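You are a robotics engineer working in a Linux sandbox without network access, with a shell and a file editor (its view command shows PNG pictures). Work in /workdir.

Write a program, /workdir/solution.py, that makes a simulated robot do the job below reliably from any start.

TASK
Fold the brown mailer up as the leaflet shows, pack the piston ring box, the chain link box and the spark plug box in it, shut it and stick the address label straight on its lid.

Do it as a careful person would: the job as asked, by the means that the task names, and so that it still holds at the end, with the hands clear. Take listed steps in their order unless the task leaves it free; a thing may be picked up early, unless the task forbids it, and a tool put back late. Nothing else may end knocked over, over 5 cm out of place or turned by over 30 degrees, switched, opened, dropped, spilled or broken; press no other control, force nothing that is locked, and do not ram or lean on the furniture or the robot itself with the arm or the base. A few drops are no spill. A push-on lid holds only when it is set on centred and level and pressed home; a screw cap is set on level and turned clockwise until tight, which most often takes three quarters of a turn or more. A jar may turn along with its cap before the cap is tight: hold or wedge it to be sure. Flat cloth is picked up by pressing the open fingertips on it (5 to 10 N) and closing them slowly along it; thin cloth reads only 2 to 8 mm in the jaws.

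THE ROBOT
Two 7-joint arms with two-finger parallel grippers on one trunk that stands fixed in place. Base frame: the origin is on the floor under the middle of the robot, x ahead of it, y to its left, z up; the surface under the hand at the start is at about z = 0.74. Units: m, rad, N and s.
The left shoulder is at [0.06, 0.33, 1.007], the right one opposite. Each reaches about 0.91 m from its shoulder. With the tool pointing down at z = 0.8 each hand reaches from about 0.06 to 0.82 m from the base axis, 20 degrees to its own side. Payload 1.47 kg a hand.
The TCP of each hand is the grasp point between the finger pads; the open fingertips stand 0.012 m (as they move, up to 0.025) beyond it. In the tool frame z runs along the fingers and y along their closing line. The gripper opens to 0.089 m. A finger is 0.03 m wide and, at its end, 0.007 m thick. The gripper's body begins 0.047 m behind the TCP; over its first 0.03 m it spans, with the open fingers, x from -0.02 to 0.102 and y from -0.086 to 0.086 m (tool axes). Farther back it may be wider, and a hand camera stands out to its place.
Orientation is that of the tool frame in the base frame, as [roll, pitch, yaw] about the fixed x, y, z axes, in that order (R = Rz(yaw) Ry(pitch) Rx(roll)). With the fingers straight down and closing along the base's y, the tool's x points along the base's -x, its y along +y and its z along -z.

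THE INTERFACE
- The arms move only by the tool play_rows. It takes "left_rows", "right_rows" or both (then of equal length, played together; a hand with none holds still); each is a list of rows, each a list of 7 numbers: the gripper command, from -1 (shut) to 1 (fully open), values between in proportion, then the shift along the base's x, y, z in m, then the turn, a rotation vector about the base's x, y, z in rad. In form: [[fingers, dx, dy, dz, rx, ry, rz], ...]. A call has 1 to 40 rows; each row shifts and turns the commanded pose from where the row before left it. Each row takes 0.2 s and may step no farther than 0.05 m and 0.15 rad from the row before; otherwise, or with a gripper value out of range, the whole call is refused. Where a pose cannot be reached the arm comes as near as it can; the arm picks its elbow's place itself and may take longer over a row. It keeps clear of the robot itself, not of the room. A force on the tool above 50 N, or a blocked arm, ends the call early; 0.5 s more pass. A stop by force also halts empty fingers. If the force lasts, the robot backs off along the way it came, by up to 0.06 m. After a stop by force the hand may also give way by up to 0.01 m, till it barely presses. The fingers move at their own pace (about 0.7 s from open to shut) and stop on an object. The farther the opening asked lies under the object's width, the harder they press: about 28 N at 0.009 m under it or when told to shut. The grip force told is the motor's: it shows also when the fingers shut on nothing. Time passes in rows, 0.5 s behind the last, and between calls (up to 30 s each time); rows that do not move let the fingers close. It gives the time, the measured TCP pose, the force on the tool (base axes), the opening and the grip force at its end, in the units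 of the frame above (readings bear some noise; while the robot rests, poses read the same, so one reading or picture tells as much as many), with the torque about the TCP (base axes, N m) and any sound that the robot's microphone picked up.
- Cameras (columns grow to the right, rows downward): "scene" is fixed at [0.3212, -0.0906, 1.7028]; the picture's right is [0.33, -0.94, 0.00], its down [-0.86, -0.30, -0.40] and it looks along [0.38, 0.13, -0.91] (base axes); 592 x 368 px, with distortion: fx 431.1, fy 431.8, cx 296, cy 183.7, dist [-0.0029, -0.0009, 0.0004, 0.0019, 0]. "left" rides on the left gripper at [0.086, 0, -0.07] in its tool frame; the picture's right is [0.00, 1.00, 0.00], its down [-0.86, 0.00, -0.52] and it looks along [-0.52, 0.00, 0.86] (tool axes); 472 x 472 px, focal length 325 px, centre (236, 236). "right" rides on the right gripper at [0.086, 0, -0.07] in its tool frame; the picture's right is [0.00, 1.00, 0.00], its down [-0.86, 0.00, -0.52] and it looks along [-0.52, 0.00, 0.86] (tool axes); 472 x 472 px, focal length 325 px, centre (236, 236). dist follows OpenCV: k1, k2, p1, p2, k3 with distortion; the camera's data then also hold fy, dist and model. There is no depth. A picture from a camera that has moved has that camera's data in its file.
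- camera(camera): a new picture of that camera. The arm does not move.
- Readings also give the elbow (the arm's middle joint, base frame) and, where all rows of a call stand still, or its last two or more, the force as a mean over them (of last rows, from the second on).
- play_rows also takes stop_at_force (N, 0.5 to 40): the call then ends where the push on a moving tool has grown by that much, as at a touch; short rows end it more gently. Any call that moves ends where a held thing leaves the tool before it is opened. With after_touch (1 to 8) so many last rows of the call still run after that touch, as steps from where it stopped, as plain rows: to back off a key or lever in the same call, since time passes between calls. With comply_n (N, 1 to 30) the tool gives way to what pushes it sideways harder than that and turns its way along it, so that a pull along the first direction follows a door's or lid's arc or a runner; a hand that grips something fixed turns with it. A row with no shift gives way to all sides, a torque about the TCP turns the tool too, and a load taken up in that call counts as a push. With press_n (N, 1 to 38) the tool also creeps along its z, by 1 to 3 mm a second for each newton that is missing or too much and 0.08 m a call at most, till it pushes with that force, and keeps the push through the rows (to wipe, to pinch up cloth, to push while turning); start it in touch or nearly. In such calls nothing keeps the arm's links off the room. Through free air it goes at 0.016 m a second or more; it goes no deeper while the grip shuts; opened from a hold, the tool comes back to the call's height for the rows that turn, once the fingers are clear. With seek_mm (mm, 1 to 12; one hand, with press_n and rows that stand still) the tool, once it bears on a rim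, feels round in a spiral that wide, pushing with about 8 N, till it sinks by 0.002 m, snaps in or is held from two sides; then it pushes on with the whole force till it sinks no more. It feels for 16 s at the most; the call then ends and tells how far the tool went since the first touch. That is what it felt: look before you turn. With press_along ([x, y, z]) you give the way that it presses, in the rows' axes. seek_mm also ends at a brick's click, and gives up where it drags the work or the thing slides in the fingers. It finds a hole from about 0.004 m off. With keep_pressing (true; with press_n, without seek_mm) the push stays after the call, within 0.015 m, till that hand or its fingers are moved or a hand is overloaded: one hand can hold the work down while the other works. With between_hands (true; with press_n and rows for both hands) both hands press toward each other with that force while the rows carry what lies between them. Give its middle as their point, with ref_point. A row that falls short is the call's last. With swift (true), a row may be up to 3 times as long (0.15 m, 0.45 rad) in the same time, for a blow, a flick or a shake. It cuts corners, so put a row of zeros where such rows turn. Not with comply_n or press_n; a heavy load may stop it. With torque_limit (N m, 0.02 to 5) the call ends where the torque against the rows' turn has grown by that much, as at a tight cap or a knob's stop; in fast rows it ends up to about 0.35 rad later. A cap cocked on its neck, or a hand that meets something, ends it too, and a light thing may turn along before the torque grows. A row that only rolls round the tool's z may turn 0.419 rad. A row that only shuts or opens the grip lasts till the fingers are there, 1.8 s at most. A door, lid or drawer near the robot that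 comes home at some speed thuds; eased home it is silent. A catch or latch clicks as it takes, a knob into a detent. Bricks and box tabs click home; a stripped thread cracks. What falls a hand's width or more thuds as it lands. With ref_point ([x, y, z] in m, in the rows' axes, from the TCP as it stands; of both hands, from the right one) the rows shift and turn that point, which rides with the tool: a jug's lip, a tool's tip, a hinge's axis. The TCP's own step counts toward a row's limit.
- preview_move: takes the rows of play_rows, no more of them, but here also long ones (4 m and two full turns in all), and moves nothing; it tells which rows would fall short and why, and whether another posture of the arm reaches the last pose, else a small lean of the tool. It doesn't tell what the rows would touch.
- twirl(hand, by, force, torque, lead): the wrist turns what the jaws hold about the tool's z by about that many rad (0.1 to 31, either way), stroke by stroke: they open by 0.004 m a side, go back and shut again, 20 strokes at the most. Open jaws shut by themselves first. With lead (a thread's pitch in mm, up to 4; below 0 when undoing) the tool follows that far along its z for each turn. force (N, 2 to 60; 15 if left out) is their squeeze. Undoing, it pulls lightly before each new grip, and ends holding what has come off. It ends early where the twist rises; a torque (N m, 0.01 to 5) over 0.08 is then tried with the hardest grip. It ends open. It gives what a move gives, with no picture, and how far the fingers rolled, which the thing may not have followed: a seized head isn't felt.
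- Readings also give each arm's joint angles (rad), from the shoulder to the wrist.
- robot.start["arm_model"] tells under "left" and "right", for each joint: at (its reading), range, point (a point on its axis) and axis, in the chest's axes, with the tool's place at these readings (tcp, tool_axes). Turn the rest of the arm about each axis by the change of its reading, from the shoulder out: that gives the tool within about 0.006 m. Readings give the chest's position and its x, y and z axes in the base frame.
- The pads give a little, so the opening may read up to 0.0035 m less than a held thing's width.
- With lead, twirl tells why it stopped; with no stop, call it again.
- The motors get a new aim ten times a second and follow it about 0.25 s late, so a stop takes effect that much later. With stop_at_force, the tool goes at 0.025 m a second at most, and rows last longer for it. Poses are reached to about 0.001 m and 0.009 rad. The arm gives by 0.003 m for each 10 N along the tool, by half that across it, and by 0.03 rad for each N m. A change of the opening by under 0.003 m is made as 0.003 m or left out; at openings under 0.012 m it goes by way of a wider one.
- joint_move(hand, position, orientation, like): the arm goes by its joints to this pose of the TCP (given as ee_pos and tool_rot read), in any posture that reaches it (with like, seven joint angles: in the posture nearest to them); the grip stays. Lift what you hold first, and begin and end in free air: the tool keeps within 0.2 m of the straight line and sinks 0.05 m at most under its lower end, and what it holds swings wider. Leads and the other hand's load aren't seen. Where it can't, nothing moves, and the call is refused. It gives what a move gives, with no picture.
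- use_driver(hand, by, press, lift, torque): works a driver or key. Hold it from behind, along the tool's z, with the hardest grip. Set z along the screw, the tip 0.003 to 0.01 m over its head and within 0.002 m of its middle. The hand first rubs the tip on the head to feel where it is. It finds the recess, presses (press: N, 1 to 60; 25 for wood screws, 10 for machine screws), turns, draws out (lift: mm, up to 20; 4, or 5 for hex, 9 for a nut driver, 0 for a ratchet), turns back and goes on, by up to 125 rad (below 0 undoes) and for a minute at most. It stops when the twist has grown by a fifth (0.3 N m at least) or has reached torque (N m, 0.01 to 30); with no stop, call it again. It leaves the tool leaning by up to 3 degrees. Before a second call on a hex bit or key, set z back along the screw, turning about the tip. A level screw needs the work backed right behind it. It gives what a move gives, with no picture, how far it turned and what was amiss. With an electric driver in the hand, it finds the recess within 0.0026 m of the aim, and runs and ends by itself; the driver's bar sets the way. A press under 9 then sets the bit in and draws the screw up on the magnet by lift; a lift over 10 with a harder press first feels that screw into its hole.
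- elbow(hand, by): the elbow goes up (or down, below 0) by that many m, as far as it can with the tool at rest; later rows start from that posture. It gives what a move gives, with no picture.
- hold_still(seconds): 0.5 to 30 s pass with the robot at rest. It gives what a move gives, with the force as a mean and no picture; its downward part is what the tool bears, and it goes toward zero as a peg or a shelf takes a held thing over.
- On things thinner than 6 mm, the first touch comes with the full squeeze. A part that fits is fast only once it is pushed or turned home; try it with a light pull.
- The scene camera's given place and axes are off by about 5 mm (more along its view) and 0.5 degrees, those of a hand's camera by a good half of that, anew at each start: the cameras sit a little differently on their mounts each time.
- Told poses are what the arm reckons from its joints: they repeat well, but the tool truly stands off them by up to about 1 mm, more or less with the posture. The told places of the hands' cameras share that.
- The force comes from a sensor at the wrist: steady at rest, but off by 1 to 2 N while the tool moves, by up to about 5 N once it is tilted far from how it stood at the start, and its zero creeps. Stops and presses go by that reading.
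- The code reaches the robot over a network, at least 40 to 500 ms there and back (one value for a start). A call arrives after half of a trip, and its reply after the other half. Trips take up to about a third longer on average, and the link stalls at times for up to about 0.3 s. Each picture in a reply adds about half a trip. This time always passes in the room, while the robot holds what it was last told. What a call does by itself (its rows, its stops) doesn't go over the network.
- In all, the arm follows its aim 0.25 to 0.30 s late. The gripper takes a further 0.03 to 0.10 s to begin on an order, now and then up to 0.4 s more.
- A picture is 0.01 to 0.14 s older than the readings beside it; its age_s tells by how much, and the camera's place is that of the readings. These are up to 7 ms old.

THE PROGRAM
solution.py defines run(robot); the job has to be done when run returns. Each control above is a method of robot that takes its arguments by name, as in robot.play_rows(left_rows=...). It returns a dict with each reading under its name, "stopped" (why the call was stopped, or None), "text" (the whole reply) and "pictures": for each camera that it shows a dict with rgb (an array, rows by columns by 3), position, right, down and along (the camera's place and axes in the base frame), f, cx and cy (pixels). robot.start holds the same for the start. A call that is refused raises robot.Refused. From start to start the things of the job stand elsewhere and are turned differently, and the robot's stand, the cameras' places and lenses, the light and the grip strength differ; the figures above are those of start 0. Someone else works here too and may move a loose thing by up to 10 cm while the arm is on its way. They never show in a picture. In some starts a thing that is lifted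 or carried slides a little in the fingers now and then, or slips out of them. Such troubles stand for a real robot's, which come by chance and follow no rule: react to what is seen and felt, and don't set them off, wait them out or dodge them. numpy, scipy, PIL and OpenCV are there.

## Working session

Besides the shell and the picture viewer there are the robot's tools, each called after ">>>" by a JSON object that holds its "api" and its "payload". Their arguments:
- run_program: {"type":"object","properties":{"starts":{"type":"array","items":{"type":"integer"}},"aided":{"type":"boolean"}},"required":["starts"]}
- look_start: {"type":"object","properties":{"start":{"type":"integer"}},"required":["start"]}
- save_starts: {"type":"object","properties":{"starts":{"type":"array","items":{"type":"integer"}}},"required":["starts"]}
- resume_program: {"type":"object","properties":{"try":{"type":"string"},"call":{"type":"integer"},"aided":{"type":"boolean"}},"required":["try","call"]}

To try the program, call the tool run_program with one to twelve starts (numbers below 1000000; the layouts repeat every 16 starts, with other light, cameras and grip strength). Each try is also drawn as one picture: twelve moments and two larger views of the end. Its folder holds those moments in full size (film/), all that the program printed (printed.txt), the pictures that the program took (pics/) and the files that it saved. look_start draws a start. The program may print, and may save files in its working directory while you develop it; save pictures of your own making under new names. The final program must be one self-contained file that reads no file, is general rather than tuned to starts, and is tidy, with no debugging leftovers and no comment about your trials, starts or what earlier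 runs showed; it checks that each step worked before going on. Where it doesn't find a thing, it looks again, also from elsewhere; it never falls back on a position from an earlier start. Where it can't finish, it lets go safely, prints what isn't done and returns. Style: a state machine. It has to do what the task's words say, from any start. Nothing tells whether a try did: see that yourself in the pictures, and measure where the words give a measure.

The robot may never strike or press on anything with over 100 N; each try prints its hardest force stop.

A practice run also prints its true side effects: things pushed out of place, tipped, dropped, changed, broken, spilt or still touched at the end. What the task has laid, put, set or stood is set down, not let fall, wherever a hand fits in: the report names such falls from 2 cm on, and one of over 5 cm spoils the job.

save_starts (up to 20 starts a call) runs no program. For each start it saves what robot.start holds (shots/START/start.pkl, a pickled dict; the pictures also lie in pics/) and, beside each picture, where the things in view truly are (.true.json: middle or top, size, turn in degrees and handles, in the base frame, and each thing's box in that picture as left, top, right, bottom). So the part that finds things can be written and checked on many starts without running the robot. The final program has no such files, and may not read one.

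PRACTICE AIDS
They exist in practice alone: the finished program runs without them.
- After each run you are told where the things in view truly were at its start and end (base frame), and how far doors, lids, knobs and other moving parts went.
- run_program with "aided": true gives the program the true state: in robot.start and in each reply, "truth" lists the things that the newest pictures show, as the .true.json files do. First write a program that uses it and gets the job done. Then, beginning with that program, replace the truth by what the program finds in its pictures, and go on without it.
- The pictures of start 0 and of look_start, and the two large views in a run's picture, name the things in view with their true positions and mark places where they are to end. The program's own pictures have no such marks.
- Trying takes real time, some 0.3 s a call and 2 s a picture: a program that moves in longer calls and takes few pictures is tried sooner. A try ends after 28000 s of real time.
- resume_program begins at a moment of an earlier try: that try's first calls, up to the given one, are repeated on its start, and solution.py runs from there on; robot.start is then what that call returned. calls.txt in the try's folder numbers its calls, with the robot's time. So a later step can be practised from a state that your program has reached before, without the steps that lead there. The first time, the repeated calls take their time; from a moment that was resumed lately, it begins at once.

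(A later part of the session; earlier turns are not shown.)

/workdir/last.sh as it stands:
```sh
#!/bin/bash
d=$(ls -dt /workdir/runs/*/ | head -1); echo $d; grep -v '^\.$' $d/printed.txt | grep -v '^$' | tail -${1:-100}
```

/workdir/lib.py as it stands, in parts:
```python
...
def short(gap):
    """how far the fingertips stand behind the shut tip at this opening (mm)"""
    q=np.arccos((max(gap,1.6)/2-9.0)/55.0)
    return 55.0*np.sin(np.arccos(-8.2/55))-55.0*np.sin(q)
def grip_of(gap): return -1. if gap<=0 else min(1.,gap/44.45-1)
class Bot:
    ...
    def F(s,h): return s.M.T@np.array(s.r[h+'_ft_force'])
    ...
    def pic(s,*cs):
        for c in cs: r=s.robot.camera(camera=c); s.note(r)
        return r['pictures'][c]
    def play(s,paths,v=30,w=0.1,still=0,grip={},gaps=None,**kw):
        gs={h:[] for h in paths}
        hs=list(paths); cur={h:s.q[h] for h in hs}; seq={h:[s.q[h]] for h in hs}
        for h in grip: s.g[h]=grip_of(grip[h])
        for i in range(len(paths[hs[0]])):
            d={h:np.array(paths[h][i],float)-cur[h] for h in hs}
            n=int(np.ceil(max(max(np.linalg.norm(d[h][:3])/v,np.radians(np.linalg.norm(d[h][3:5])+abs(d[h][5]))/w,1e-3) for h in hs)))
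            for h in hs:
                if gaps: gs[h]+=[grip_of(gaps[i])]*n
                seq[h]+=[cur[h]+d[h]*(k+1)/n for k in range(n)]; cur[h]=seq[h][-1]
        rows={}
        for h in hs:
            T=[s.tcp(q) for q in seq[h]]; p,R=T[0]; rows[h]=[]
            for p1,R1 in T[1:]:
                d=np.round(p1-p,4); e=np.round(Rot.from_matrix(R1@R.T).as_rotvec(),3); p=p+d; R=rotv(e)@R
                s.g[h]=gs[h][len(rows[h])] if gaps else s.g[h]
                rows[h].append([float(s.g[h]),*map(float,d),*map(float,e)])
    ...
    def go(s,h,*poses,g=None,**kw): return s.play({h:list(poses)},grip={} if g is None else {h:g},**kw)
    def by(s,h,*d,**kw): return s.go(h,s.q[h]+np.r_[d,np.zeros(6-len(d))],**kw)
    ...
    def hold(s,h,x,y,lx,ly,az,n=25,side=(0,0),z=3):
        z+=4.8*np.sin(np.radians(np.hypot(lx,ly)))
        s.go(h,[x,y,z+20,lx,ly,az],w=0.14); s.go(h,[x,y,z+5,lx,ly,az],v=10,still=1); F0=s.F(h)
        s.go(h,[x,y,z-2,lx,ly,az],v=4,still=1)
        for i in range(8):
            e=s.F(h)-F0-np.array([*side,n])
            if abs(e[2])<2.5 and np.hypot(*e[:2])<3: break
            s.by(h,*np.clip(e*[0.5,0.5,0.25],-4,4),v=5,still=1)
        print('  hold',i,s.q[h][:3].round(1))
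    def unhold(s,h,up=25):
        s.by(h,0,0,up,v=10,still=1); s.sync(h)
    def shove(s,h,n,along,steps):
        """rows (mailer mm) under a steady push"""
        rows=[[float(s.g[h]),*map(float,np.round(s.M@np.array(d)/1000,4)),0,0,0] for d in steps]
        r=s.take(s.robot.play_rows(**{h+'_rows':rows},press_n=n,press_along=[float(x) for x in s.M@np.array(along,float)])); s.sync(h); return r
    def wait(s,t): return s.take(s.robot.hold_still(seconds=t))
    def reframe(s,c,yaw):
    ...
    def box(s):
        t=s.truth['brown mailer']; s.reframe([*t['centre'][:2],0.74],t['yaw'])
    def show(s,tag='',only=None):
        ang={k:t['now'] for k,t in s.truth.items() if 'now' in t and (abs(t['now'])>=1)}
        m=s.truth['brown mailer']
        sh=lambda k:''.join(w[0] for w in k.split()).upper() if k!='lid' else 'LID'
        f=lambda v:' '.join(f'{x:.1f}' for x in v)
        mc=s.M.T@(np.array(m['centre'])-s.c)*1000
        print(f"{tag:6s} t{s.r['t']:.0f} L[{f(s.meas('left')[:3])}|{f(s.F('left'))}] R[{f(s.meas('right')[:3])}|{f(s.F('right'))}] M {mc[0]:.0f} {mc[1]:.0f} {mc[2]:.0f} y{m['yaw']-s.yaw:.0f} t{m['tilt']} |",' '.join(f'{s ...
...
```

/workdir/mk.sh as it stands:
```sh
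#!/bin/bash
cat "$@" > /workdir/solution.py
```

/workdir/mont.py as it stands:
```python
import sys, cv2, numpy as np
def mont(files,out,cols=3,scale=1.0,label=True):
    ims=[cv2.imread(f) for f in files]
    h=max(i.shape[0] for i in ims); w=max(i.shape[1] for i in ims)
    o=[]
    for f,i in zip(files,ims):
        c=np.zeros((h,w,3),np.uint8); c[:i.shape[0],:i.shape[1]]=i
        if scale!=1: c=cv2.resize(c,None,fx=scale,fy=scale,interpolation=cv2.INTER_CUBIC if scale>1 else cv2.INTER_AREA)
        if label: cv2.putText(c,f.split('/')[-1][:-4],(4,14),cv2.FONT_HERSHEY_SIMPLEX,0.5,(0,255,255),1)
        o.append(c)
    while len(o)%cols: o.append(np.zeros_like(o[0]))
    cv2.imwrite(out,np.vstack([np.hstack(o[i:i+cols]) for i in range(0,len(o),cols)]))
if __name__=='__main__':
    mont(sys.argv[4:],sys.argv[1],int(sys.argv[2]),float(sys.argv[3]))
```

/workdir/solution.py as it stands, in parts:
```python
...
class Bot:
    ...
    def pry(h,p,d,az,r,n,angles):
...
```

```bash
cd /workdir && python3 - <<'EOF'
s=open('lib.py').read()
a=s.index("    def shove(s,h"); e=s.index("    def wait")
s=s[:a]+"""    def pry(s,h,p,d,az,r,n,angles,lean=(0,0)):
        p=np.array([*p,0.]); d=np.array([*d,0.]); o=[*lean,az]
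        s.go(h,[*(p-20*d+[0,0,12]),*o],w=0.14); s.go(h,[*(p-20*d+[0,0,5]),*o],v=8,still=1); F0=s.F(h)
        pre=0.8*n
        s.go(h,[*(p-20*d+[0,0,-0.5]),*o],[*(p+(pre-15)*d+[0,0,-0.5]),*o],v=3,still=1); log=[]
        for a0,a1 in zip(angles,angles[1:]):
            u=d*np.cos(np.radians(a0))-np.array([0,0,np.sin(np.radians(a0))]); P=-(s.F(h)-F0)@u; log.append(f'{a0}:{P:.1f}')
            if P<0.25*n: break
            pre+=np.clip(0.7*(n-P),-3,5)
            t=np.radians(np.linspace(a0,a1,int(np.radians(a1-a0)*r/3.5)+2))
            s.go(h,*[[*(p+(r*(1-np.cos(k))+pre*np.cos(k/2)-15)*d+[0,0,r*np.sin(k)-0.5-0.2*pre*np.sin(k)]),*o] for k in t],v=5)
        s.show('pry '+' '.join(log))
        s.go(h,[*(p-22*d+[0,0,s.q[h][2]]),*o],v=12)
"""+s[e:]
s=s.replace("        print('  hold',i,s.q[h][:3].round(1))\n","")
s=s.replace("e*[0.5,0.5,0.25],-4,4)","e*[0.7,0.7,0.4],-6,6)")
open('lib.py','w').write(s)
EOF
cat > e.py <<'EOF'
def run(robot):
    b=Bot(robot); b.box()
    b.play({'left':[[-250,0,250,0,0,180],[20,36,150,-25,10,180]],'right':[[200,-100,250,0,0,270],[40,-140,100,0,0,270]]},grip={'left':0,'right':0},w=0.14)
    b.hold('left',20,36,-25,10,180,32,(0,5)); b.show('hold')
    b.pic('scene'); b.box()
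    A=lambda k:b.truth[k]['now']
    at=lambda y,z:[40,y-15,z,0,0,270]
    b.pry('right',(40,-115),(0,1),270,61,13,[0,10,22,40,60]); b.show('rel')
    b.box(); assert A('front wall')>8
    b.go('right',at(-122,1),v=15)
    b.go('right',at(-106,1),at(-101,12),at(-91,24),at(-58,30),v=7); b.show('90')
    for y in(-45,-36,-30,-25): b.go('right',at(y,38),v=6,still=1); b.show(str(y))
    b.wait(10)
    b.go('right',at(-100,38),v=10,still=1); b.show('rel')
    w=np.radians(A('front wall'))
    def wall(u,n,s): return [87.5+u,-54-s*np.cos(w)+n*np.sin(w),1.5+s*np.sin(w)+n*np.cos(w),0,np.degrees(w)-90,270]
    b.unhold('left'); b.hold('left',-30,10,-20,0,180,28,(-3,0)); b.box()
    b.go('right',wall(32,-28,32),v=15)
    b.go('right',*[wall(38*np.cos(t),38*np.sin(t),25) for t in np.radians([-20,10,40,70,95,115])],v=8,still=1); b.show('ear'); b.wait(3)
    b.go('right',wall(15,45,25),wall(40,45,35),wall(40,45,90),v=12); b.show('rel'); b.pic('scene','right')
    b.box()
    at=lambda x,z:[x+15,0,z,0,0,0]
    b.go('right',[150,-30,110,0,0,130],at(226,110),v=30,w=0.14)
    b.pry('right',(220,0),(-1,0),0,63,7,[0,15,35,55,75]); b.show('rel')
    b.go('right',at(226,1),v=15)
    b.go('right',at(211,1),at(206,12),at(196,24),v=6); b.show('up')
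    for x,z in[(175,35),(150,40),(125,40),(105,40),(94,40)]: b.go('right',at(x,z),v=6,still=1); b.show(str(x))
    b.pic('scene','right','left')
    b.go('right',at(190,40),at(220,130),v=15); b.show('rel'); b.pic('scene','right','left')
EOF
./mk.sh lib.py e.py
```

```text
(no output)
```

>>> {"api": "run_program", "payload": {"starts": [13], "aided": true}}

```text
start 13: the program ran to its end; ended at 127 s after 64 calls; force stops 0; side effects: parcel is still touched; picture: runs/024_start13/film.png
truly, at the start (base frame, m): brown mailer middle [0.459, -0.053, 0.741], turned -94.0 degrees; piston ring box middle [0.447, 0.264, 0.748], turned -10.0 degrees; brown mailer inside top [0.463, -0.053, 0.743], turned -94.0 degrees; chain link box middle [0.726, 0.177, 0.748], turned 61.0 degrees; spark plug box middle [0.581, 0.235, 0.75], turned -64.0 degrees; address label middle [0.638, -0.281, 0.815], turned -114.0 degrees; brown mailer right outer wall middle [0.45, -0.175, 0.741], turned to -0.0 degrees (shut 90.0, open 0.0); brown mailer right wall top middle [0.447, -0.21, 0.741], turned to 0.0 degrees (shut 90.0, open 0.0); brown mailer right front ear middle [0.367, -0.158, 0.741], turned to -0.0 degrees (shut 90.0, open 0.0); brown mailer right inner wall middle [0.445, -0.244, 0.741], turned to 0.0 degrees (shut 90.0, open 0.0); brown mailer right back ear middle [0.535, -0.17, 0.741], turned to 0.0 degrees (shut 90.0, open 0.0); brown mailer front wall middle [0.374, -0.047, 0.741], turned to 0.0 degrees (shut 90.0, open 0.0); brown mailer left inner wall middle [0.473, 0.138, 0.741], turned to 0.0 degrees (shut 90.0, open 0.0); new cylinder barrel middle [0.44, 0.428, 0.778], turned -90.0 degrees; brown mailer back wall middle [0.544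, -0.059, 0.741], turned to -0.0 degrees (shut 90.0, open 0.0); brown mailer left wall top middle [0.47, 0.104, 0.741], turned to 0.0 degrees (shut 90.0, open 0.0)
truly, at the end (base frame, m): brown mailer middle [0.454, -0.053, 0.741], turned -93.0 degrees; piston ring box middle [0.447, 0.264, 0.748], turned -10.0 degrees; brown mailer inside top [0.458, -0.053, 0.743], turned -93.0 degrees; chain link box middle [0.726, 0.177, 0.748], turned 61.0 degrees; spark plug box middle [0.581, 0.235, 0.75], turned -64.0 degrees; address label middle [0.638, -0.281, 0.815], turned -114.0 degrees; brown mailer back wall middle [0.54, -0.057, 0.741], turned to 0.0 degrees (shut 90.0, open 0.0); brown mailer front wall middle [0.389, -0.049, 0.771], turned to 70.2 degrees (shut 90.0, open 0.0); brown mailer left outer wall middle [0.461, 0.07, 0.742], turned to 0.0 degrees (shut 90.0, open 0.0); brown mailer left back ear middle [0.544, 0.054, 0.742], turned to 0.0 degrees (shut 90.0, open 0.0); brown mailer left front ear middle [0.396, 0.062, 0.77], turned to 0.2 degrees (shut 90.0, open 0.0); brown mailer left wall top middle [0.462, 0.104, 0.742], turned to -0.0 degrees (shut 90.0, open 0.0); brown mailer right inner wall middle [0.445, -0.219, 0.772], turned to 75.1 degrees (shut 90.0, open 0.0); brown mailer right front ear middle [0.407, -0.142, 0.778], turned to 78.7 degrees (shut 90.0, open 0.0); brown mailer lid middle [0.623, -0.062, 0.742], turned to -0.0 degrees (shut 90.0, open 0.0); brown mailer left inner wall middle [0.464, 0.139, 0.742], turned to -0.0 degrees (shut 90.0, open 0.0)
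truly, parts that move: brown mailer right outer wall turns from 90 (shut) to 0 (open) degrees: -0 at the start, -0.1 to 9.9 on the way, 0 at the end; brown mailer right wall top turns from 90 (shut) to 0 (open) degrees: 0 at the start, 0 to 15.3 on the way, 9.8 at the end; brown mailer right front ear turns from 90 (shut) to 0 (open) degrees: -0 at the start, -0 to 138.5 on the way, 78.7 at the end; brown mailer right inner wall turns from 90 (shut) to 0 (open) degrees: 0 at the start, 0 to 133 on the way, 75.1 at the end; brown mailer right back ear turns from 90 (shut) to 0 (open) degrees: 0 at the start, 0 to 0.1 on the way, 0.1 at the end; brown mailer front wall turns from 90 (shut) to 0 (open) degrees: 0 at the start, 0 to 129.2 on the way, 70.2 at the end; brown mailer left inner wall turns from 90 (shut) to 0 (open) degrees: 0 at the start, 0 to 0 on the way, -0 at the end; brown mailer back wall turns from 90 (shut) to 0 (open) degrees: -0 at the start, -0 to 0.2 on the way, 0 at the end
hold   t21 L[20.7 37.1 9.0|-1.0 3.1 32.1] R[40.0 -140.2 100.6|0.4 0.3 -0.1] M 1 0 1 y0 t0 | 
pry 0:17.9 10:10.4 22:14.3 40:17.6 t35 L[19.6 39.3 8.9|0.1 6.2 30.4] R[40.2 -97.5 50.9|-0.0 -4.2 1.0] M -0 3 1 y1 t0 | FW=60
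rel    t36 L[19.6 39.3 8.9|-0.2 6.1 30.2] R[40.1 -137.2 51.1|-0.2 0.4 -0.2] M -0 3 1 y1 t0 | FW=27
90     t41 L[20.5 35.8 8.9|-0.1 6.0 30.5] R[40.1 -74.1 29.6|0.5 -2.6 -0.2] M 0 0 1 y0 t0 | FW=87
-45    t43 L[20.5 35.8 8.9|-0.2 6.1 30.6] R[40.7 -63.0 36.8|0.2 -4.5 0.0] M 0 0 1 y0 t0 | FW=103
-36    t44 L[20.5 35.8 8.9|-0.0 6.0 30.5] R[40.5 -53.8 37.1|0.2 -4.1 -0.1] M 0 0 1 y0 t0 | FW=116
-30    t45 L[20.5 35.8 8.9|-0.1 6.0 30.7] R[40.3 -47.5 37.5|0.1 -3.8 0.3] M 0 0 1 y0 t0 | FW=123
-25    t46 L[20.5 35.8 8.9|-0.3 5.9 30.6] R[40.5 -41.9 37.9|0.3 -3.3 0.8] M 0 0 1 y0 t0 | FW=129
rel    t60 L[20.4 35.6 8.9|-0.3 5.6 30.9] R[40.0 -115.1 37.8|0.2 0.6 -0.2] M 0 -1 1 y0 t0 | FW=76
ear    t77 L[-28.6 19.8 7.7|-3.0 -0.9 26.8] R[71.7 -26.1 34.1|1.0 0.8 0.8] M 0 0 1 y0 t0 | FW=73 RFE=138
rel    t84 L[-28.6 19.8 7.7|-2.9 -0.8 26.5] R[127.7 -31.6 100.0|-0.3 0.5 0.2] M 0 0 1 y0 t0 | FW=70 RFE=79
pry 0:13.4 15:7.9 35:8.4 55:8.1 t107 L[-28.6 19.8 7.7|-3.0 -0.6 26.5] R[188.9 0.0 62.2|2.0 -0.6 3.7] M 0 0 1 y0 t0 | FW=70 RFE=79 RIW=64 RWT=14
rel    t108 L[-28.6 19.8 7.7|-3.1 -0.7 26.8] R[242.3 0.0 60.1|0.2 0.3 0.0] M 0 0 1 y0 t0 | FW=70 RFE=79 RIW=29 RWT=2
up     t113 L[-28.6 19.8 7.7|-3.0 -0.6 26.5] R[210.8 -0.0 24.2|0.6 0.0 -0.2] M 0 0 1 y0 t0 | FW=70 RFE=79 RIW=44 ROW=4 RWT=7
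175    t114 L[-28.6 19.8 7.7|-2.9 -0.7 26.6] R[190.2 0.2 35.6|1.2 0.6 0.1] M 0 0 1 y0 t0 | FW=70 RFE=79 RIW=59 ROW=5 RWT=12
150    t116 L[-28.6 19.8 7.7|-2.9 -0.7 26.7] R[165.7 -0.2 40.2|2.9 -0.2 0.4] M 0 0 1 y0 t0 | FW=70 RFE=79 RIW=86 ROW=10 RWT=15
125    t118 L[-28.6 19.8 7.7|-3.0 -0.7 26.5] R[139.4 0.1 40.7|1.6 0.5 0.3] M 0 0 1 y0 t0 | FW=70 RFE=79 RIW=123 ROW=6 RWT=12
105    t120 L[-28.6 19.8 7.7|-2.8 -0.4 26.5] R[119.4 0.4 40.8|0.4 0.6 1.1] M 0 0 1 y0 t0 | FW=70 RFE=79 RIW=132 RWT=10
94     t122 L[-28.6 19.8 7.7|-2.9 -0.6 26.5] R[108.6 -0.0 40.4|0.1 -0.4 0.7] M 0 0 1 y0 t0 | FW=70 RFE=79 RIW=133 RWT=10
rel    t126 L[-28.5 19.9 7.7|-2.6 -0.1 26.3] R[235.0 -0.5 129.8|-0.1 0.5 -0.3] M 0 0 1 y0 t0 | FW=70 RFE=79 RIW=75 RWT=10
```

```bash
cd /workdir && python3 - <<'EOF'
s=open('lib.py').read()
s=s.replace("def pry(s,h,p,d,az,r,n,angles,lean=(0,0)):","def pry(s,h,p,d,az,r,n,angles,lean=(0,0),release=True):")
s=s.replace("        s.go(h,[*(p-22*d+[0,0,s.q[h][2]]),*o],v=12)","        if release: s.go(h,[*(p-22*d+[0,0,s.q[h][2]]),*o],v=12)")
open('lib.py','w').write(s)
EOF
cat > e.py <<'EOF'
def run(robot):
    b=Bot(robot); b.box(); b.pic('right')
    at=lambda x,z:[x+15,0,z,0,0,0]
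    b.go('right',at(175,100))
    b.pry('right',(162,0),(-1,0),0,70,7,[0,15,30,45],release=False)
    for x,z in[(125,45),(105,42),(90,40)]: b.go('right',at(x,z),v=6,still=1); b.show(str(x))
    b.wait(5)
    b.go('right',at(160,40),at(170,130),v=15); b.show('rel'); b.pic('right')
    def jaw(x,z,gap,lean):
        t=np.radians(lean); return [x+gap/2*np.cos(t)-short(gap)*np.sin(t),0,z-gap/2*np.sin(t)-short(gap)*np.cos(t),lean,0,-90]
    b.go('right',[170,0,140,15,0,0],w=0.14,g=85); b.go('right',[170,0,140,15,0,-30],w=0.14)
    b.q['right'][5]+=0
    J=lambda *a:jaw(*a)[:5]+[270]
    b.go('right',[170,0,140,15,0,270],w=0.14); b.pic('right')
    for a in[(135,100,85,15),(100,95,85,15),(70,85,85,15),(50,70,85,15),(48,60,70,15),(50,50,50,10),(60,38,36,3),(70,28,24,0),(78,22,16,0),(82.5,22,10,0),(83,22,8,0),(87,22,0,0)]:
        b.play({'right':[J(*a)]},v=8,gaps=[a[2]],still=2); b.show(str(a[:3]))
    b.pic('scene','left','right')
    print(b.r['right_finger_gap'])
    b.by('right',0,0,-5,v=3,still=2); b.show('down')
    b.by('right',0,0,0,g=30,still=3); b.by('right',0,0,90,v=15); b.show('up'); b.pic('scene','left','right')
EOF
./mk.sh lib.py e.py; tail -3 runs/024_start13/calls.txt
```

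```text
62 126.5 s camera
63 126.8 s camera
64 127.1 s camera
```

>>> {"api": "resume_program", "payload": {"try": "024_start13", "call": 64, "aided": true}}

```text
start 13: the program crashed; ended at 130 s after 3 calls; force stops 1, the hardest at 50 N; side effects: parcel is still touched; parcel right inner is still touched; picture: runs/025_start13/film.png
truly, at the start (base frame, m): brown mailer middle [0.459, -0.053, 0.741], turned -94.0 degrees; piston ring box middle [0.447, 0.264, 0.748], turned -10.0 degrees; brown mailer inside top [0.463, -0.053, 0.743], turned -94.0 degrees; chain link box middle [0.726, 0.177, 0.748], turned 61.0 degrees; spark plug box middle [0.581, 0.235, 0.75], turned -64.0 degrees; address label middle [0.638, -0.281, 0.815], turned -114.0 degrees; brown mailer right outer wall middle [0.45, -0.175, 0.741], turned to -0.0 degrees (shut 90.0, open 0.0); brown mailer right wall top middle [0.447, -0.21, 0.741], turned to 0.0 degrees (shut 90.0, open 0.0); brown mailer right front ear middle [0.367, -0.158, 0.741], turned to -0.0 degrees (shut 90.0, open 0.0); brown mailer right inner wall middle [0.445, -0.244, 0.741], turned to 0.0 degrees (shut 90.0, open 0.0); brown mailer right back ear middle [0.535, -0.17, 0.741], turned to 0.0 degrees (shut 90.0, open 0.0); brown mailer front wall middle [0.374, -0.047, 0.741], turned to 0.0 degrees (shut 90.0, open 0.0); brown mailer left inner wall middle [0.473, 0.138, 0.741], turned to 0.0 degrees (shut 90.0, open 0.0); new cylinder barrel middle [0.44, 0.428, 0.778], turned -90.0 degrees; brown mailer back wall middle [0.544, -0.059, 0.741], turned to -0.0 degrees (shut 90.0, open 0.0); brown mailer left wall top middle [0.47, 0.104, 0.741], turned to 0.0 degrees (shut 90.0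, open 0.0)
truly, at the end (base frame, m): brown mailer middle [0.454, -0.052, 0.741], turned -93.0 degrees; piston ring box middle [0.447, 0.264, 0.748], turned -10.0 degrees; brown mailer inside top [0.458, -0.053, 0.743], turned -93.0 degrees; chain link box middle [0.726, 0.177, 0.748], turned 61.0 degrees; spark plug box middle [0.581, 0.235, 0.75], turned -64.0 degrees; address label middle [0.638, -0.281, 0.815], turned -114.0 degrees; brown mailer right inner wall middle [0.446, -0.219, 0.772], turned to 77.8 degrees (shut 90.0, open 0.0); brown mailer back wall middle [0.54, -0.057, 0.742], turned to 0.0 degrees (shut 90.0, open 0.0); brown mailer right wall top middle [0.447, -0.21, 0.741], turned to 0.4 degrees (shut 90.0, open 0.0); brown mailer front wall middle [0.39, -0.049, 0.771], turned to 70.2 degrees (shut 90.0, open 0.0); brown mailer left outer wall middle [0.46, 0.07, 0.742], turned to 0.0 degrees (shut 90.0, open 0.0); brown mailer left back ear middle [0.544, 0.055, 0.742], turned to 0.0 degrees (shut 90.0, open 0.0); brown mailer right outer wall middle [0.448, -0.175, 0.741], turned to -0.0 degrees (shut 90.0, open 0.0); brown mailer left front ear middle [0.396, 0.062, 0.77], turned to 0.2 degrees (shut 90.0, open 0.0); brown mailer right front ear middle [0.408, -0.142, 0.778], turned to 78.7 degrees (shut 90.0, open 0.0); brown mailer right back ear middle [0.533, -0.168, 0.742], turned to 0.1 degrees (shut 90.0, open 0.0)
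truly, parts that move: brown mailer right outer wall turns from 90 (shut) to 0 (open) degrees: -0 at the start, -0.1 to 9.9 on the way, -0 at the end; brown mailer right wall top turns from 90 (shut) to 0 (open) degrees: 0 at the start, 0 to 15.3 on the way, 0.4 at the end; brown mailer right front ear turns from 90 (shut) to 0 (open) degrees: -0 at the start, -0 to 138.5 on the way, 78.7 at the end; brown mailer right inner wall turns from 90 (shut) to 0 (open) degrees: 0 at the start, 0 to 133 on the way, 77.8 at the end; brown mailer right back ear turns from 90 (shut) to 0 (open) degrees: 0 at the start, 0 to 0.1 on the way, 0.1 at the end; brown mailer front wall turns from 90 (shut) to 0 (open) degrees: 0 at the start, 0 to 129.2 on the way, 70.2 at the end; brown mailer left inner wall turns from 90 (shut) to 0 (open) degrees: 0 at the start, 0 to 0 on the way, -0 at the end; brown mailer back wall turns from 90 (shut) to 0 (open) degrees: -0 at the start, -0 to 0.2 on the way, 0 at the end
   STOPPED stopped in row 3 (right hand): the force on the tool passed its limit at 50 N (the readings are from after the stop); the commanded pose is now the me
stop   t130 L[-28.7 19.5 8.0|-0.4 -1.0 1.8] R[186.1 1.4 61.1|0.9 -1.3 3.3] M -1 -0 2 y0 t0 | FW=70 RFE=79 RIW=78
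Traceback (most recent call last):
  File "solution.py", line 130, in run
    b.pry('right',(162,0),(-1,0),0,70,7,[0,15,30,45],release=False)
    ~~~~~^^^^^^^^^^^^^^^^^^^^^^^^^^^^^^^^^^^^^^^^^^^^^^^^^^^^^^^^^^
  File "solution.py", line 98, in pry
    s.go(h,[*(p-20*d+[0,0,12]),*o],w=0.14); s.go(h,[*(p-20*d+[0,0,5]),*o],v=8,still=1); F0=s.F(h)
    ~~~~^^^^^^^^^^^^^^^^^^^^^^^^^^^^^^^^^^
  File "solution.py", line 82, in go
    def go(s,h,*poses,g=None,**kw): return s.play({h:list(poses)},grip={} if g is None else {h:g},**kw)
                                           ~~~~~~^^^^^^^^^^^^^^^^^^^^^^^^^^^^^^^^^^^^^^^^^^^^^^^^^^^^^^
  File "solution.py", line 70, in play
    r=s.take(s.robot.play_rows(**{h+'_rows':rows[h][a:a+40] for h in hs},**kw))
  File "solution.py", line 43, in take
    if r.get('stopped') and 'as was asked' not in r['stopped']: print('   STOPPED',r['stopped'][:150]); s.show('stop'); assert s.lax
                                                                                                                               ^^^^^
AssertionError
```

```bash
cd /workdir && sed -i "s/b.go('right',at(175,100))/b.go('right',at(195,100),at(195,12))/" e.py; ./mk.sh lib.py e.py
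```

```text
(no output)
```

>>> {"api": "resume_program", "payload": {"try": "024_start13", "call": 64, "aided": true}}

```text
start 13: the program crashed; ended at 193 s after 36 calls; force stops 0; side effects: parcel is still touched; parcel right roll is still touched; parcel right inner is still touched; picture: runs/026_start13/film.png
truly, at the start (base frame, m): brown mailer middle [0.459, -0.053, 0.741], turned -94.0 degrees; piston ring box middle [0.447, 0.264, 0.748], turned -10.0 degrees; brown mailer inside top [0.463, -0.053, 0.743], turned -94.0 degrees; chain link box middle [0.726, 0.177, 0.748], turned 61.0 degrees; spark plug box middle [0.581, 0.235, 0.75], turned -64.0 degrees; address label middle [0.638, -0.281, 0.815], turned -114.0 degrees; brown mailer right outer wall middle [0.45, -0.175, 0.741], turned to -0.0 degrees (shut 90.0, open 0.0); brown mailer right wall top middle [0.447, -0.21, 0.741], turned to 0.0 degrees (shut 90.0, open 0.0); brown mailer right front ear middle [0.367, -0.158, 0.741], turned to -0.0 degrees (shut 90.0, open 0.0); brown mailer right inner wall middle [0.445, -0.244, 0.741], turned to 0.0 degrees (shut 90.0, open 0.0); brown mailer right back ear middle [0.535, -0.17, 0.741], turned to 0.0 degrees (shut 90.0, open 0.0); brown mailer front wall middle [0.374, -0.047, 0.741], turned to 0.0 degrees (shut 90.0, open 0.0); brown mailer left inner wall middle [0.473, 0.138, 0.741], turned to 0.0 degrees (shut 90.0, open 0.0); new cylinder barrel middle [0.44, 0.428, 0.778], turned -90.0 degrees; brown mailer back wall middle [0.544, -0.059, 0.741], turned to -0.0 degrees (shut 90.0, open 0.0); brown mailer left wall top middle [0.47, 0.104, 0.741], turned to 0.0 degrees (shut 90.0, open 0.0)
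truly, at the end (base frame, m): brown mailer middle [0.453, -0.048, 0.741], turned -94.0 degrees; piston ring box middle [0.447, 0.264, 0.748], turned -10.0 degrees; brown mailer inside top [0.457, -0.048, 0.743], turned -94.0 degrees; chain link box middle [0.726, 0.177, 0.748], turned 61.0 degrees; spark plug box middle [0.581, 0.235, 0.75], turned -64.0 degrees; address label middle [0.638, -0.281, 0.815], turned -114.0 degrees; brown mailer right wall top middle [0.446, -0.152, 0.807], turned to -0.4 degrees (shut 90.0, open 0.0); brown mailer right inner wall middle [0.447, -0.137, 0.836], turned to 42.9 degrees (shut 90.0, open 0.0); brown mailer right outer wall middle [0.447, -0.145, 0.773], turned to 78.3 degrees (shut 90.0, open 0.0); brown mailer right front ear middle [0.405, -0.135, 0.778], turned to 84.6 degrees (shut 90.0, open 0.0); brown mailer back wall middle [0.538, -0.053, 0.741], turned to 0.0 degrees (shut 90.0, open 0.0); brown mailer front wall middle [0.388, -0.044, 0.771], turned to 69.7 degrees (shut 90.0, open 0.0); brown mailer left outer wall middle [0.461, 0.074, 0.742], turned to 0.0 degrees (shut 90.0, open 0.0); brown mailer left back ear middle [0.544, 0.058, 0.742], turned to 1.2 degrees (shut 90.0, open 0.0); brown mailer right back ear middle [0.53, -0.164, 0.742], turned to 0.1 degrees (shut 90.0, open 0.0); brown mailer left front ear middle [0.396, 0.067, 0.77], turned to 0.2 degrees (shut 90.0, open 0.0)
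truly, parts that move: brown mailer right outer wall turns from 90 (shut) to 0 (open) degrees: -0 at the start, -0 to 92 on the way, 78.3 at the end; brown mailer right wall top turns from 90 (shut) to 0 (open) degrees: 0 at the start, -2.5 to 5.7 on the way, -0.4 at the end; brown mailer right front ear turns from 90 (shut) to 0 (open) degrees: -0 at the start, -0 to 95.2 on the way, 84.6 at the end; brown mailer right inner wall turns from 90 (shut) to 0 (open) degrees: 0 at the start, 0 to 103.1 on the way, 42.9 at the end; brown mailer right back ear turns from 90 (shut) to 0 (open) degrees: 0 at the start, 0 to 0.1 on the way, 0.1 at the end; brown mailer front wall turns from 90 (shut) to 0 (open) degrees: 0 at the start, 0 to 70.2 on the way, 69.7 at the end; brown mailer left inner wall turns from 90 (shut) to 0 (open) degrees: 0 at the start, 0 to 0 on the way, -0 at the end; brown mailer back wall turns from 90 (shut) to 0 (open) degrees: -0 at the start, -0 to -0 on the way, 0 at the end

(60, 38, 36) t180 L[-28.4 20.1 7.4|-2.9 -0.4 26.3] R[78.0 1.9 43.5|3.1 -3.9 14.0] M 0 0 1 y0 t0 | FW=70 RFE=86 RIW=70 ROW=81
(70, 28, 24) t181 L[-28.4 20.1 7.4|-2.9 -0.2 26.2] R[82.4 2.1 36.1|4.0 -4.6 16.5] M 0 0 1 y0 t0 | FW=70 RFE=84 RIW=80 ROW=78 RWT=2
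(78, 22, 16) t182 L[-28.4 20.1 7.4|-3.1 -0.6 26.6] R[86.6 1.9 26.8|4.3 -0.9 8.6] M 0 0 1 y0 t0 | FW=70 RFE=82 RIW=95 ROW=73 RWT=-2
(82.5, 22, 10) t184 L[-28.4 20.1 7.4|-2.9 -0.5 26.4] R[88.1 2.2 26.3|3.5 -1.5 7.4] M 0 0 1 y0 t0 | FW=70 RFE=82 RIW=96 ROW=72 RWT=-2
(83, 22, 8) t185 L[-28.4 20.1 7.4|-3.0 -0.4 26.4] R[88.2 2.2 26.2|3.7 -1.4 7.3] M 0 0 1 y0 t0 | FW=70 RFE=82 RIW=96 ROW=72 RWT=-2
(87, 22, 0) t187 L[-28.4 20.1 7.4|-3.0 -0.4 26.4] R[88.2 2.2 26.2|3.7 -1.3 7.2] M 0 0 1 y0 t0 | FW=70 RFE=82 RIW=96 ROW=72 RWT=-2
0.0613
down   t189 L[-28.4 20.1 7.4|-3.1 -0.5 26.4] R[89.4 1.9 20.3|5.2 -2.1 6.6] M 0 0 1 y0 t0 | FW=70 RFE=81 RIW=103 ROW=70 RWT=-1
   STOPPED stopped in row 4 (right hand): the held thing left the tool; the commanded pose is now the measured one
stop   t193 L[-27.6 18.5 8.1|-1.3 -2.6 4.9] R[85.6 0.5 55.0|0.3 -0.6 3.9] M -5 -1 1 y-1 t0 | FW=70 LBE=1 RFE=85 RIW=41 ROW=80
Traceback (most recent call last):
  File "solution.py", line 145, in run
    b.by('right',0,0,0,g=30,still=3); b.by('right',0,0,90,v=15); b.show('up'); b.pic('scene','left','right')
                                      ~~~~^^^^^^^^^^^^^^^^^^^^^
  File "solution.py", line 83, in by
    def by(s,h,*d,**kw): return s.go(h,s.q[h]+np.r_[d,np.zeros(6-len(d))],**kw)
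                                ~~~~^^^^^^^^^^^^^^^^^^^^^^^^^^^^^^^^^^^^^^^^^^^
  File "solution.py", line 82, in go
    def go(s,h,*poses,g=None,**kw): return s.play({h:list(poses)},grip={} if g is None else {h:g},**kw)
                                           ~~~~~~^^^^^^^^^^^^^^^^^^^^^^^^^^^^^^^^^^^^^^^^^^^^^^^^^^^^^^
  File "solution.py", line 70, in play
    r=s.take(s.robot.play_rows(**{h+'_rows':rows[h][a:a+40] for h in hs},**kw))
  File "solution.py", line 43, in take
    if r.get('stopped') and 'as was asked' not in r['stopped']: print('   STOPPED',r['stopped'][:150]); s.show('stop'); assert s.lax
                                                                                                                               ^^^^^
AssertionError
```

```bash
cd /workdir && ./last.sh 100 | head -14 | sed 's/L\[[^]]*\]//' | cut -c1-200; ls runs/026_start13/pics/*.png | tail -8; python3 mont.py tmp/a.png 3 1 $(ls runs/026_start13/pics/*.png | tail -5)
```

```text
/workdir/runs/026_start13/
pry 0:9.8 15:4.4 30:6.9 t140  R[153.8 0.8 49.6|5.1 -0.6 3.2] M 0 0 1 y0 t0 | FW=70 RFE=79 RIW=76 ROW=47 RWT=5
125    t142  R[140.9 0.7 45.6|1.4 0.1 0.0] M 0 0 1 y0 t0 | FW=70 RFE=79 RIW=75 ROW=60 RWT=2
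105    t143  R[119.7 0.5 42.6|1.1 0.9 0.0] M 0 0 1 y0 t0 | FW=70 RFE=85 RIW=75 ROW=79 RWT=3
90     t145  R[105.8 0.5 40.7|2.8 -0.4 1.1] M 0 0 1 y0 t0 | FW=70 RFE=94 RIW=75 ROW=92 RWT=3
rel    t154  R[185.0 1.1 130.5|-0.1 0.1 -0.3] M 0 0 1 y0 t0 | FW=70 RFE=79 RIW=75 ROW=51 RWT=3
(135, 100, 85) t168  R[173.6 0.7 79.4|-0.3 -0.1 0.2] M 0 0 1 y0 t0 | FW=70 RFE=79 RIW=75 ROW=51 RWT=3
(100, 95, 85) t170  R[138.6 0.8 74.1|0.3 0.0 0.2] M 0 0 1 y0 t0 | FW=70 RFE=79 RIW=77 ROW=54 RWT=3
(70, 85, 85) t172  R[108.1 0.6 64.5|0.3 0.1 0.4] M 0 0 1 y0 t0 | FW=70 RFE=79 RIW=89 ROW=65 RWT=5
(50, 70, 85) t174  R[87.9 0.5 49.1|0.0 0.0 0.0] M 0 0 1 y0 t0 | FW=70 RFE=79 RIW=76 ROW=52 RWT=4
(48, 60, 70) t176  R[80.4 0.4 45.9|0.0 0.0 0.0] M 0 0 1 y0 t0 | FW=70 RFE=79 RIW=76 ROW=64 RWT=4
(50, 50, 50) t178  R[76.1 1.4 46.0|2.9 -0.2 3.2] M 0 0 1 y0 t0 | FW=70 RFE=85 RIW=67 ROW=80 RWT=-2
(60, 38, 36) t180  R[78.0 1.9 43.5|3.1 -3.9 14.0] M 0 0 1 y0 t0 | FW=70 RFE=86 RIW=70 ROW=81
(70, 28, 24) t181  R[82.4 2.1 36.1|4.0 -4.6 16.5] M 0 0 1 y0 t0 | FW=70 RFE=84 RIW=80 ROW=78 RWT=2
runs/026_start13/pics/084_left.png
runs/026_start13/pics/085_right.png
runs/026_start13/pics/101_right.png
runs/026_start13/pics/106_right.png
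runs/026_start13/pics/121_scene.png
runs/026_start13/pics/122_left.png
runs/026_start13/pics/123_right.png
```

View /workdir/tmp/a.png

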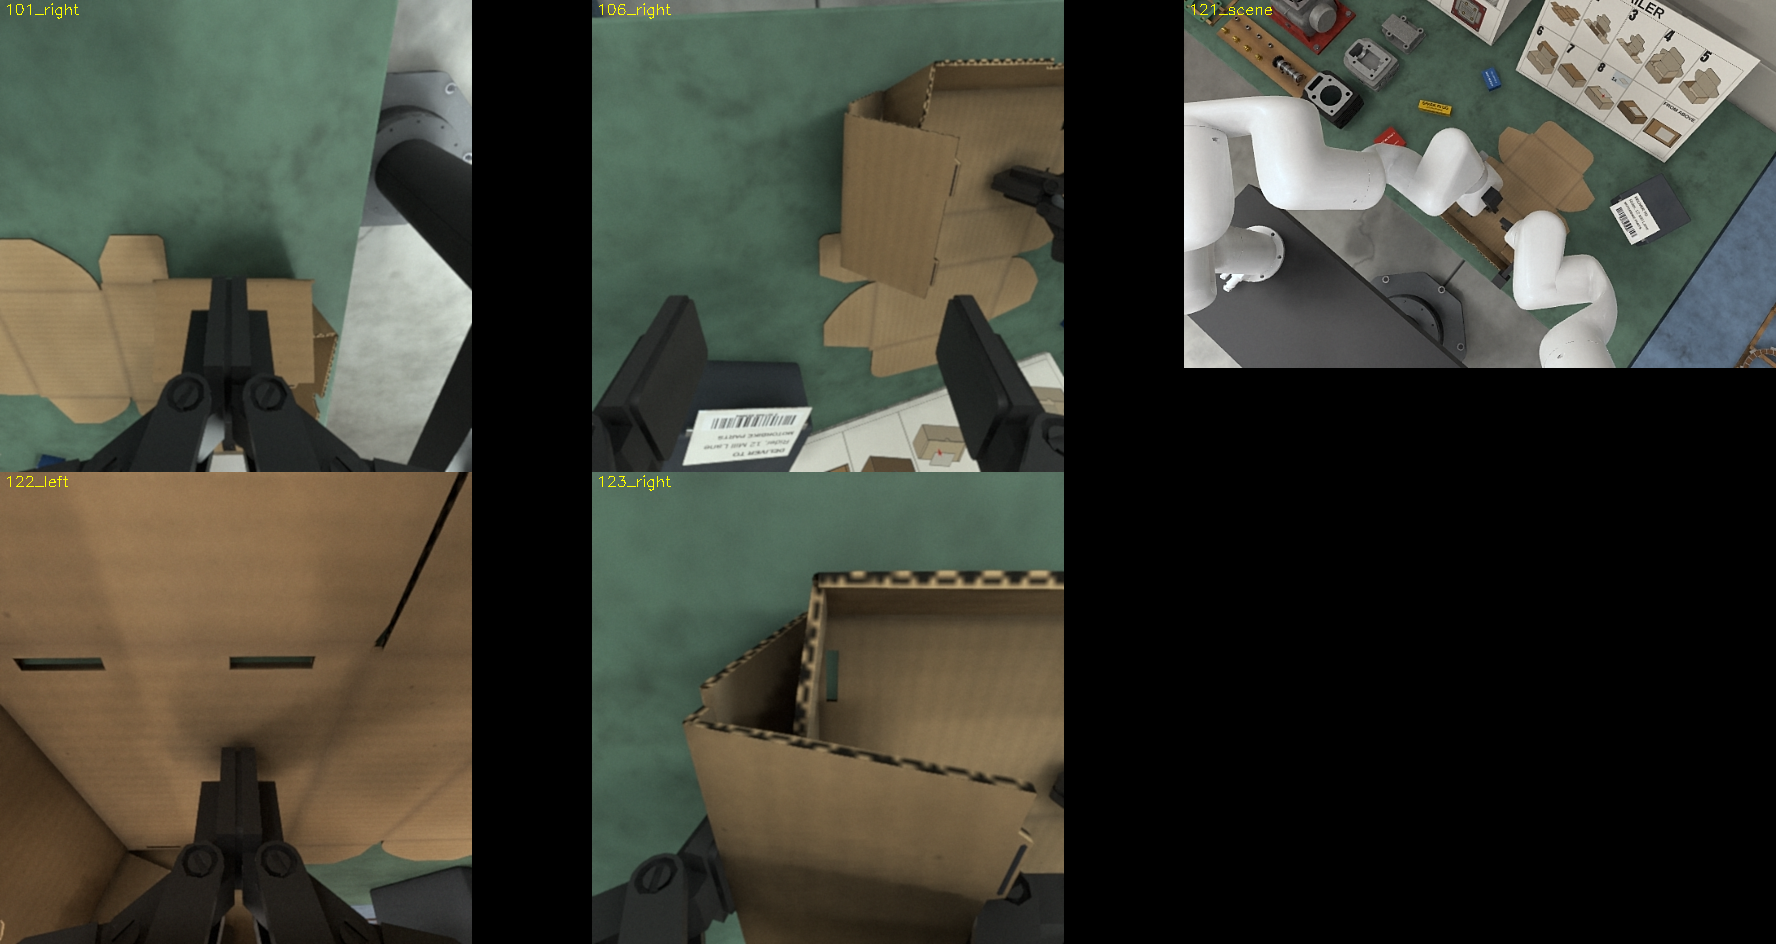

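```bash
cd /workdir && python3 - <<'EOF'
s=open('lib.py').read()
s=s.replace("if gaps: gs[h]+=[grip_of(gaps[i])]*n","if gaps: g0=gs[h][-1] if gs[h] else s.g[h]; gs[h]+=list(np.linspace(g0,grip_of(gaps[i]),n+1)[1:])")
open('lib.py','w').write(s)
EOF
grep -n camera runs/026_start13/calls.txt | tail -6; cat > e.py <<'EOF'
def run(robot):
    b=Bot(robot); b.box(); b.pic('right'); print(b.q['right'])
    def J(x,z,gap,lean):
        t=np.radians(lean); return [x+gap/2*np.cos(t)+short(gap)*np.sin(t)*-1,0,z-gap/2*np.sin(t)-short(gap)*np.cos(t),lean,0,270]
    for a in[(135,110,62,25),(110,92,62,25),(76,78,60,25),(58,70,48,25),(56,58,42,18),(60,44,35,10),(70,30,23,3),(79,24,14,0),(87,24,0,0)]:
        b.play({'right':[J(*a)]},v=6,gaps=[a[2]],still=2); b.show(str(a[:3])); print('      gap',b.r['right_finger_gap'])
    b.pic('scene','left','right')
    b.by('right',0,0,-5,v=3,still=2); b.show('down')
    b.by('right',0,0,0,g=30,still=3); b.show('open'); b.by('right',0,0,90,v=15); b.show('up'); b.pic('scene','left','right')
EOF
./mk.sh lib.py e.py
```

```text
65:65 127.4 s camera
78:78 154.0 s camera
82:82 165.4 s camera
95:95 186.8 s camera
96:96 187.2 s camera
97:97 187.5 s camera
```

>>> {"api": "resume_program", "payload": {"try": "026_start13", "call": 82, "aided": true}}

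```text
start 13: the program crashed; ended at 180 s after 7 calls; force stops 0; side effects: parcel is still touched; parcel right inner is still touched; picture: runs/027_start13/film.png
truly, at the start (base frame, m): brown mailer middle [0.459, -0.053, 0.741], turned -94.0 degrees; piston ring box middle [0.447, 0.264, 0.748], turned -10.0 degrees; brown mailer inside top [0.463, -0.053, 0.743], turned -94.0 degrees; chain link box middle [0.726, 0.177, 0.748], turned 61.0 degrees; spark plug box middle [0.581, 0.235, 0.75], turned -64.0 degrees; address label middle [0.638, -0.281, 0.815], turned -114.0 degrees; brown mailer right outer wall middle [0.45, -0.175, 0.741], turned to -0.0 degrees (shut 90.0, open 0.0); brown mailer right wall top middle [0.447, -0.21, 0.741], turned to 0.0 degrees (shut 90.0, open 0.0); brown mailer right front ear middle [0.367, -0.158, 0.741], turned to -0.0 degrees (shut 90.0, open 0.0); brown mailer right inner wall middle [0.445, -0.244, 0.741], turned to 0.0 degrees (shut 90.0, open 0.0); brown mailer right back ear middle [0.535, -0.17, 0.741], turned to 0.0 degrees (shut 90.0, open 0.0); brown mailer front wall middle [0.374, -0.047, 0.741], turned to 0.0 degrees (shut 90.0, open 0.0); brown mailer left inner wall middle [0.473, 0.138, 0.741], turned to 0.0 degrees (shut 90.0, open 0.0); new cylinder barrel middle [0.44, 0.428, 0.778], turned -90.0 degrees; brown mailer back wall middle [0.544, -0.059, 0.741], turned to -0.0 degrees (shut 90.0, open 0.0); brown mailer left wall top middle [0.47, 0.104, 0.741], turned to 0.0 degrees (shut 90.0, open 0.0)
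truly, at the end (base frame, m): brown mailer middle [0.454, -0.053, 0.741], turned -93.0 degrees; piston ring box middle [0.447, 0.264, 0.748], turned -10.0 degrees; brown mailer inside top [0.458, -0.053, 0.743], turned -93.0 degrees; chain link box middle [0.726, 0.177, 0.748], turned 61.0 degrees; spark plug box middle [0.581, 0.235, 0.75], turned -64.0 degrees; address label middle [0.638, -0.281, 0.815], turned -114.0 degrees; brown mailer right wall top middle [0.449, -0.144, 0.808], turned to 8.8 degrees (shut 90.0, open 0.0); brown mailer right inner wall middle [0.45, -0.12, 0.791], turned to 121.6 degrees (shut 90.0, open 0.0); brown mailer right outer wall middle [0.449, -0.144, 0.773], turned to 89.3 degrees (shut 90.0, open 0.0); brown mailer right front ear middle [0.408, -0.139, 0.778], turned to 89.2 degrees (shut 90.0, open 0.0); brown mailer back wall middle [0.54, -0.058, 0.742], turned to 0.0 degrees (shut 90.0, open 0.0); brown mailer front wall middle [0.39, -0.05, 0.771], turned to 70.4 degrees (shut 90.0, open 0.0); brown mailer left outer wall middle [0.461, 0.069, 0.742], turned to 0.0 degrees (shut 90.0, open 0.0); brown mailer left back ear middle [0.544, 0.053, 0.742], turned to 0.0 degrees (shut 90.0, open 0.0); brown mailer right back ear middle [0.532, -0.169, 0.742], turned to 0.1 degrees (shut 90.0, open 0.0); brown mailer left front ear middle [0.396, 0.061, 0.77], turned to 0.2 degrees (shut 90.0, open 0.0)
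truly, parts that move: brown mailer right outer wall turns from 90 (shut) to 0 (open) degrees: -0 at the start, -0 to 92 on the way, 89.3 at the end; brown mailer right wall top turns from 90 (shut) to 0 (open) degrees: 0 at the start, 0 to 8.8 on the way, 8.8 at the end; brown mailer right front ear turns from 90 (shut) to 0 (open) degrees: -0 at the start, -0 to 95.2 on the way, 89.2 at the end; brown mailer right inner wall turns from 90 (shut) to 0 (open) degrees: 0 at the start, 0 to 121.8 on the way, 121.6 at the end; brown mailer right back ear turns from 90 (shut) to 0 (open) degrees: 0 at the start, 0 to 0.1 on the way, 0.1 at the end; brown mailer front wall turns from 90 (shut) to 0 (open) degrees: 0 at the start, 0 to 70.4 on the way, 70.4 at the end; brown mailer left inner wall turns from 90 (shut) to 0 (open) degrees: 0 at the start, 0 to 0 on the way, -0 at the end; brown mailer back wall turns from 90 (shut) to 0 (open) degrees: -0 at the start, -0 to -0 on the way, 0 at the end
[169.7306   0.5775 140.4463  15.103   -0.1412 270.124 ]
(135, 110, 62) t169 L[-28.5 20.0 7.3|-2.8 -0.5 26.6] R[161.7 -0.2 93.5|0.1 -0.3 0.3] M 0 0 1 y0 t0 | FW=70 RFE=79 RIW=75 ROW=51 RWT=3
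      gap 0.0624
(110, 92, 62) t171 L[-28.5 20.0 7.3|-2.9 -0.5 26.5] R[136.9 -0.2 75.5|0.0 -0.5 0.3] M 0 0 1 y0 t0 | FW=70 RFE=79 RIW=75 ROW=51 RWT=3
      gap 0.0624
(76, 78, 60) t174 L[-28.4 20.0 7.3|-3.0 -0.6 26.6] R[102.1 0.2 62.7|0.4 -0.1 0.6] M 0 0 1 y0 t0 | FW=70 RFE=79 RIW=93 ROW=66 RWT=5
      gap 0.0591
(58, 70, 48) t176 L[-28.4 20.0 7.3|-2.7 -0.3 26.5] R[79.4 0.5 58.9|0.8 -0.6 0.6] M 0 0 1 y0 t0 | FW=70 RFE=85 RIW=96 ROW=78 RWT=6
      gap 0.0481
(56, 58, 42) t177 L[-28.4 20.0 7.3|-3.1 -0.7 26.7] R[76.1 0.2 51.4|0.8 -0.1 0.4] M 0 0 1 y0 t0 | FW=70 RFE=87 RIW=108 ROW=85 RWT=7
      gap 0.0405
   STOPPED stopped in row 4 (right hand): the held thing left the tool; the commanded pose is now the measured one
stop   t179 L[-28.6 19.5 7.9|-0.7 -0.9 1.9] R[75.8 0.3 41.8|-0.5 -0.1 1.2] M 0 0 1 y0 t0 | FW=70 RFE=89 RIW=122 ROW=89 RWT=9
Traceback (most recent call last):
  File "solution.py", line 131, in run
    b.play({'right':[J(*a)]},v=6,gaps=[a[2]],still=2); b.show(str(a[:3])); print('      gap',b.r['right_finger_gap'])
    ~~~~~~^^^^^^^^^^^^^^^^^^^^^^^^^^^^^^^^^^^^^^^^^^^
  File "solution.py", line 70, in play
    r=s.take(s.robot.play_rows(**{h+'_rows':rows[h][a:a+40] for h in hs},**kw))
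  File "solution.py", line 43, in take
    if r.get('stopped') and 'as was asked' not in r['stopped']: print('   STOPPED',r['stopped'][:150]); s.show('stop'); assert s.lax
                                                                                                                               ^^^^^
AssertionError
```

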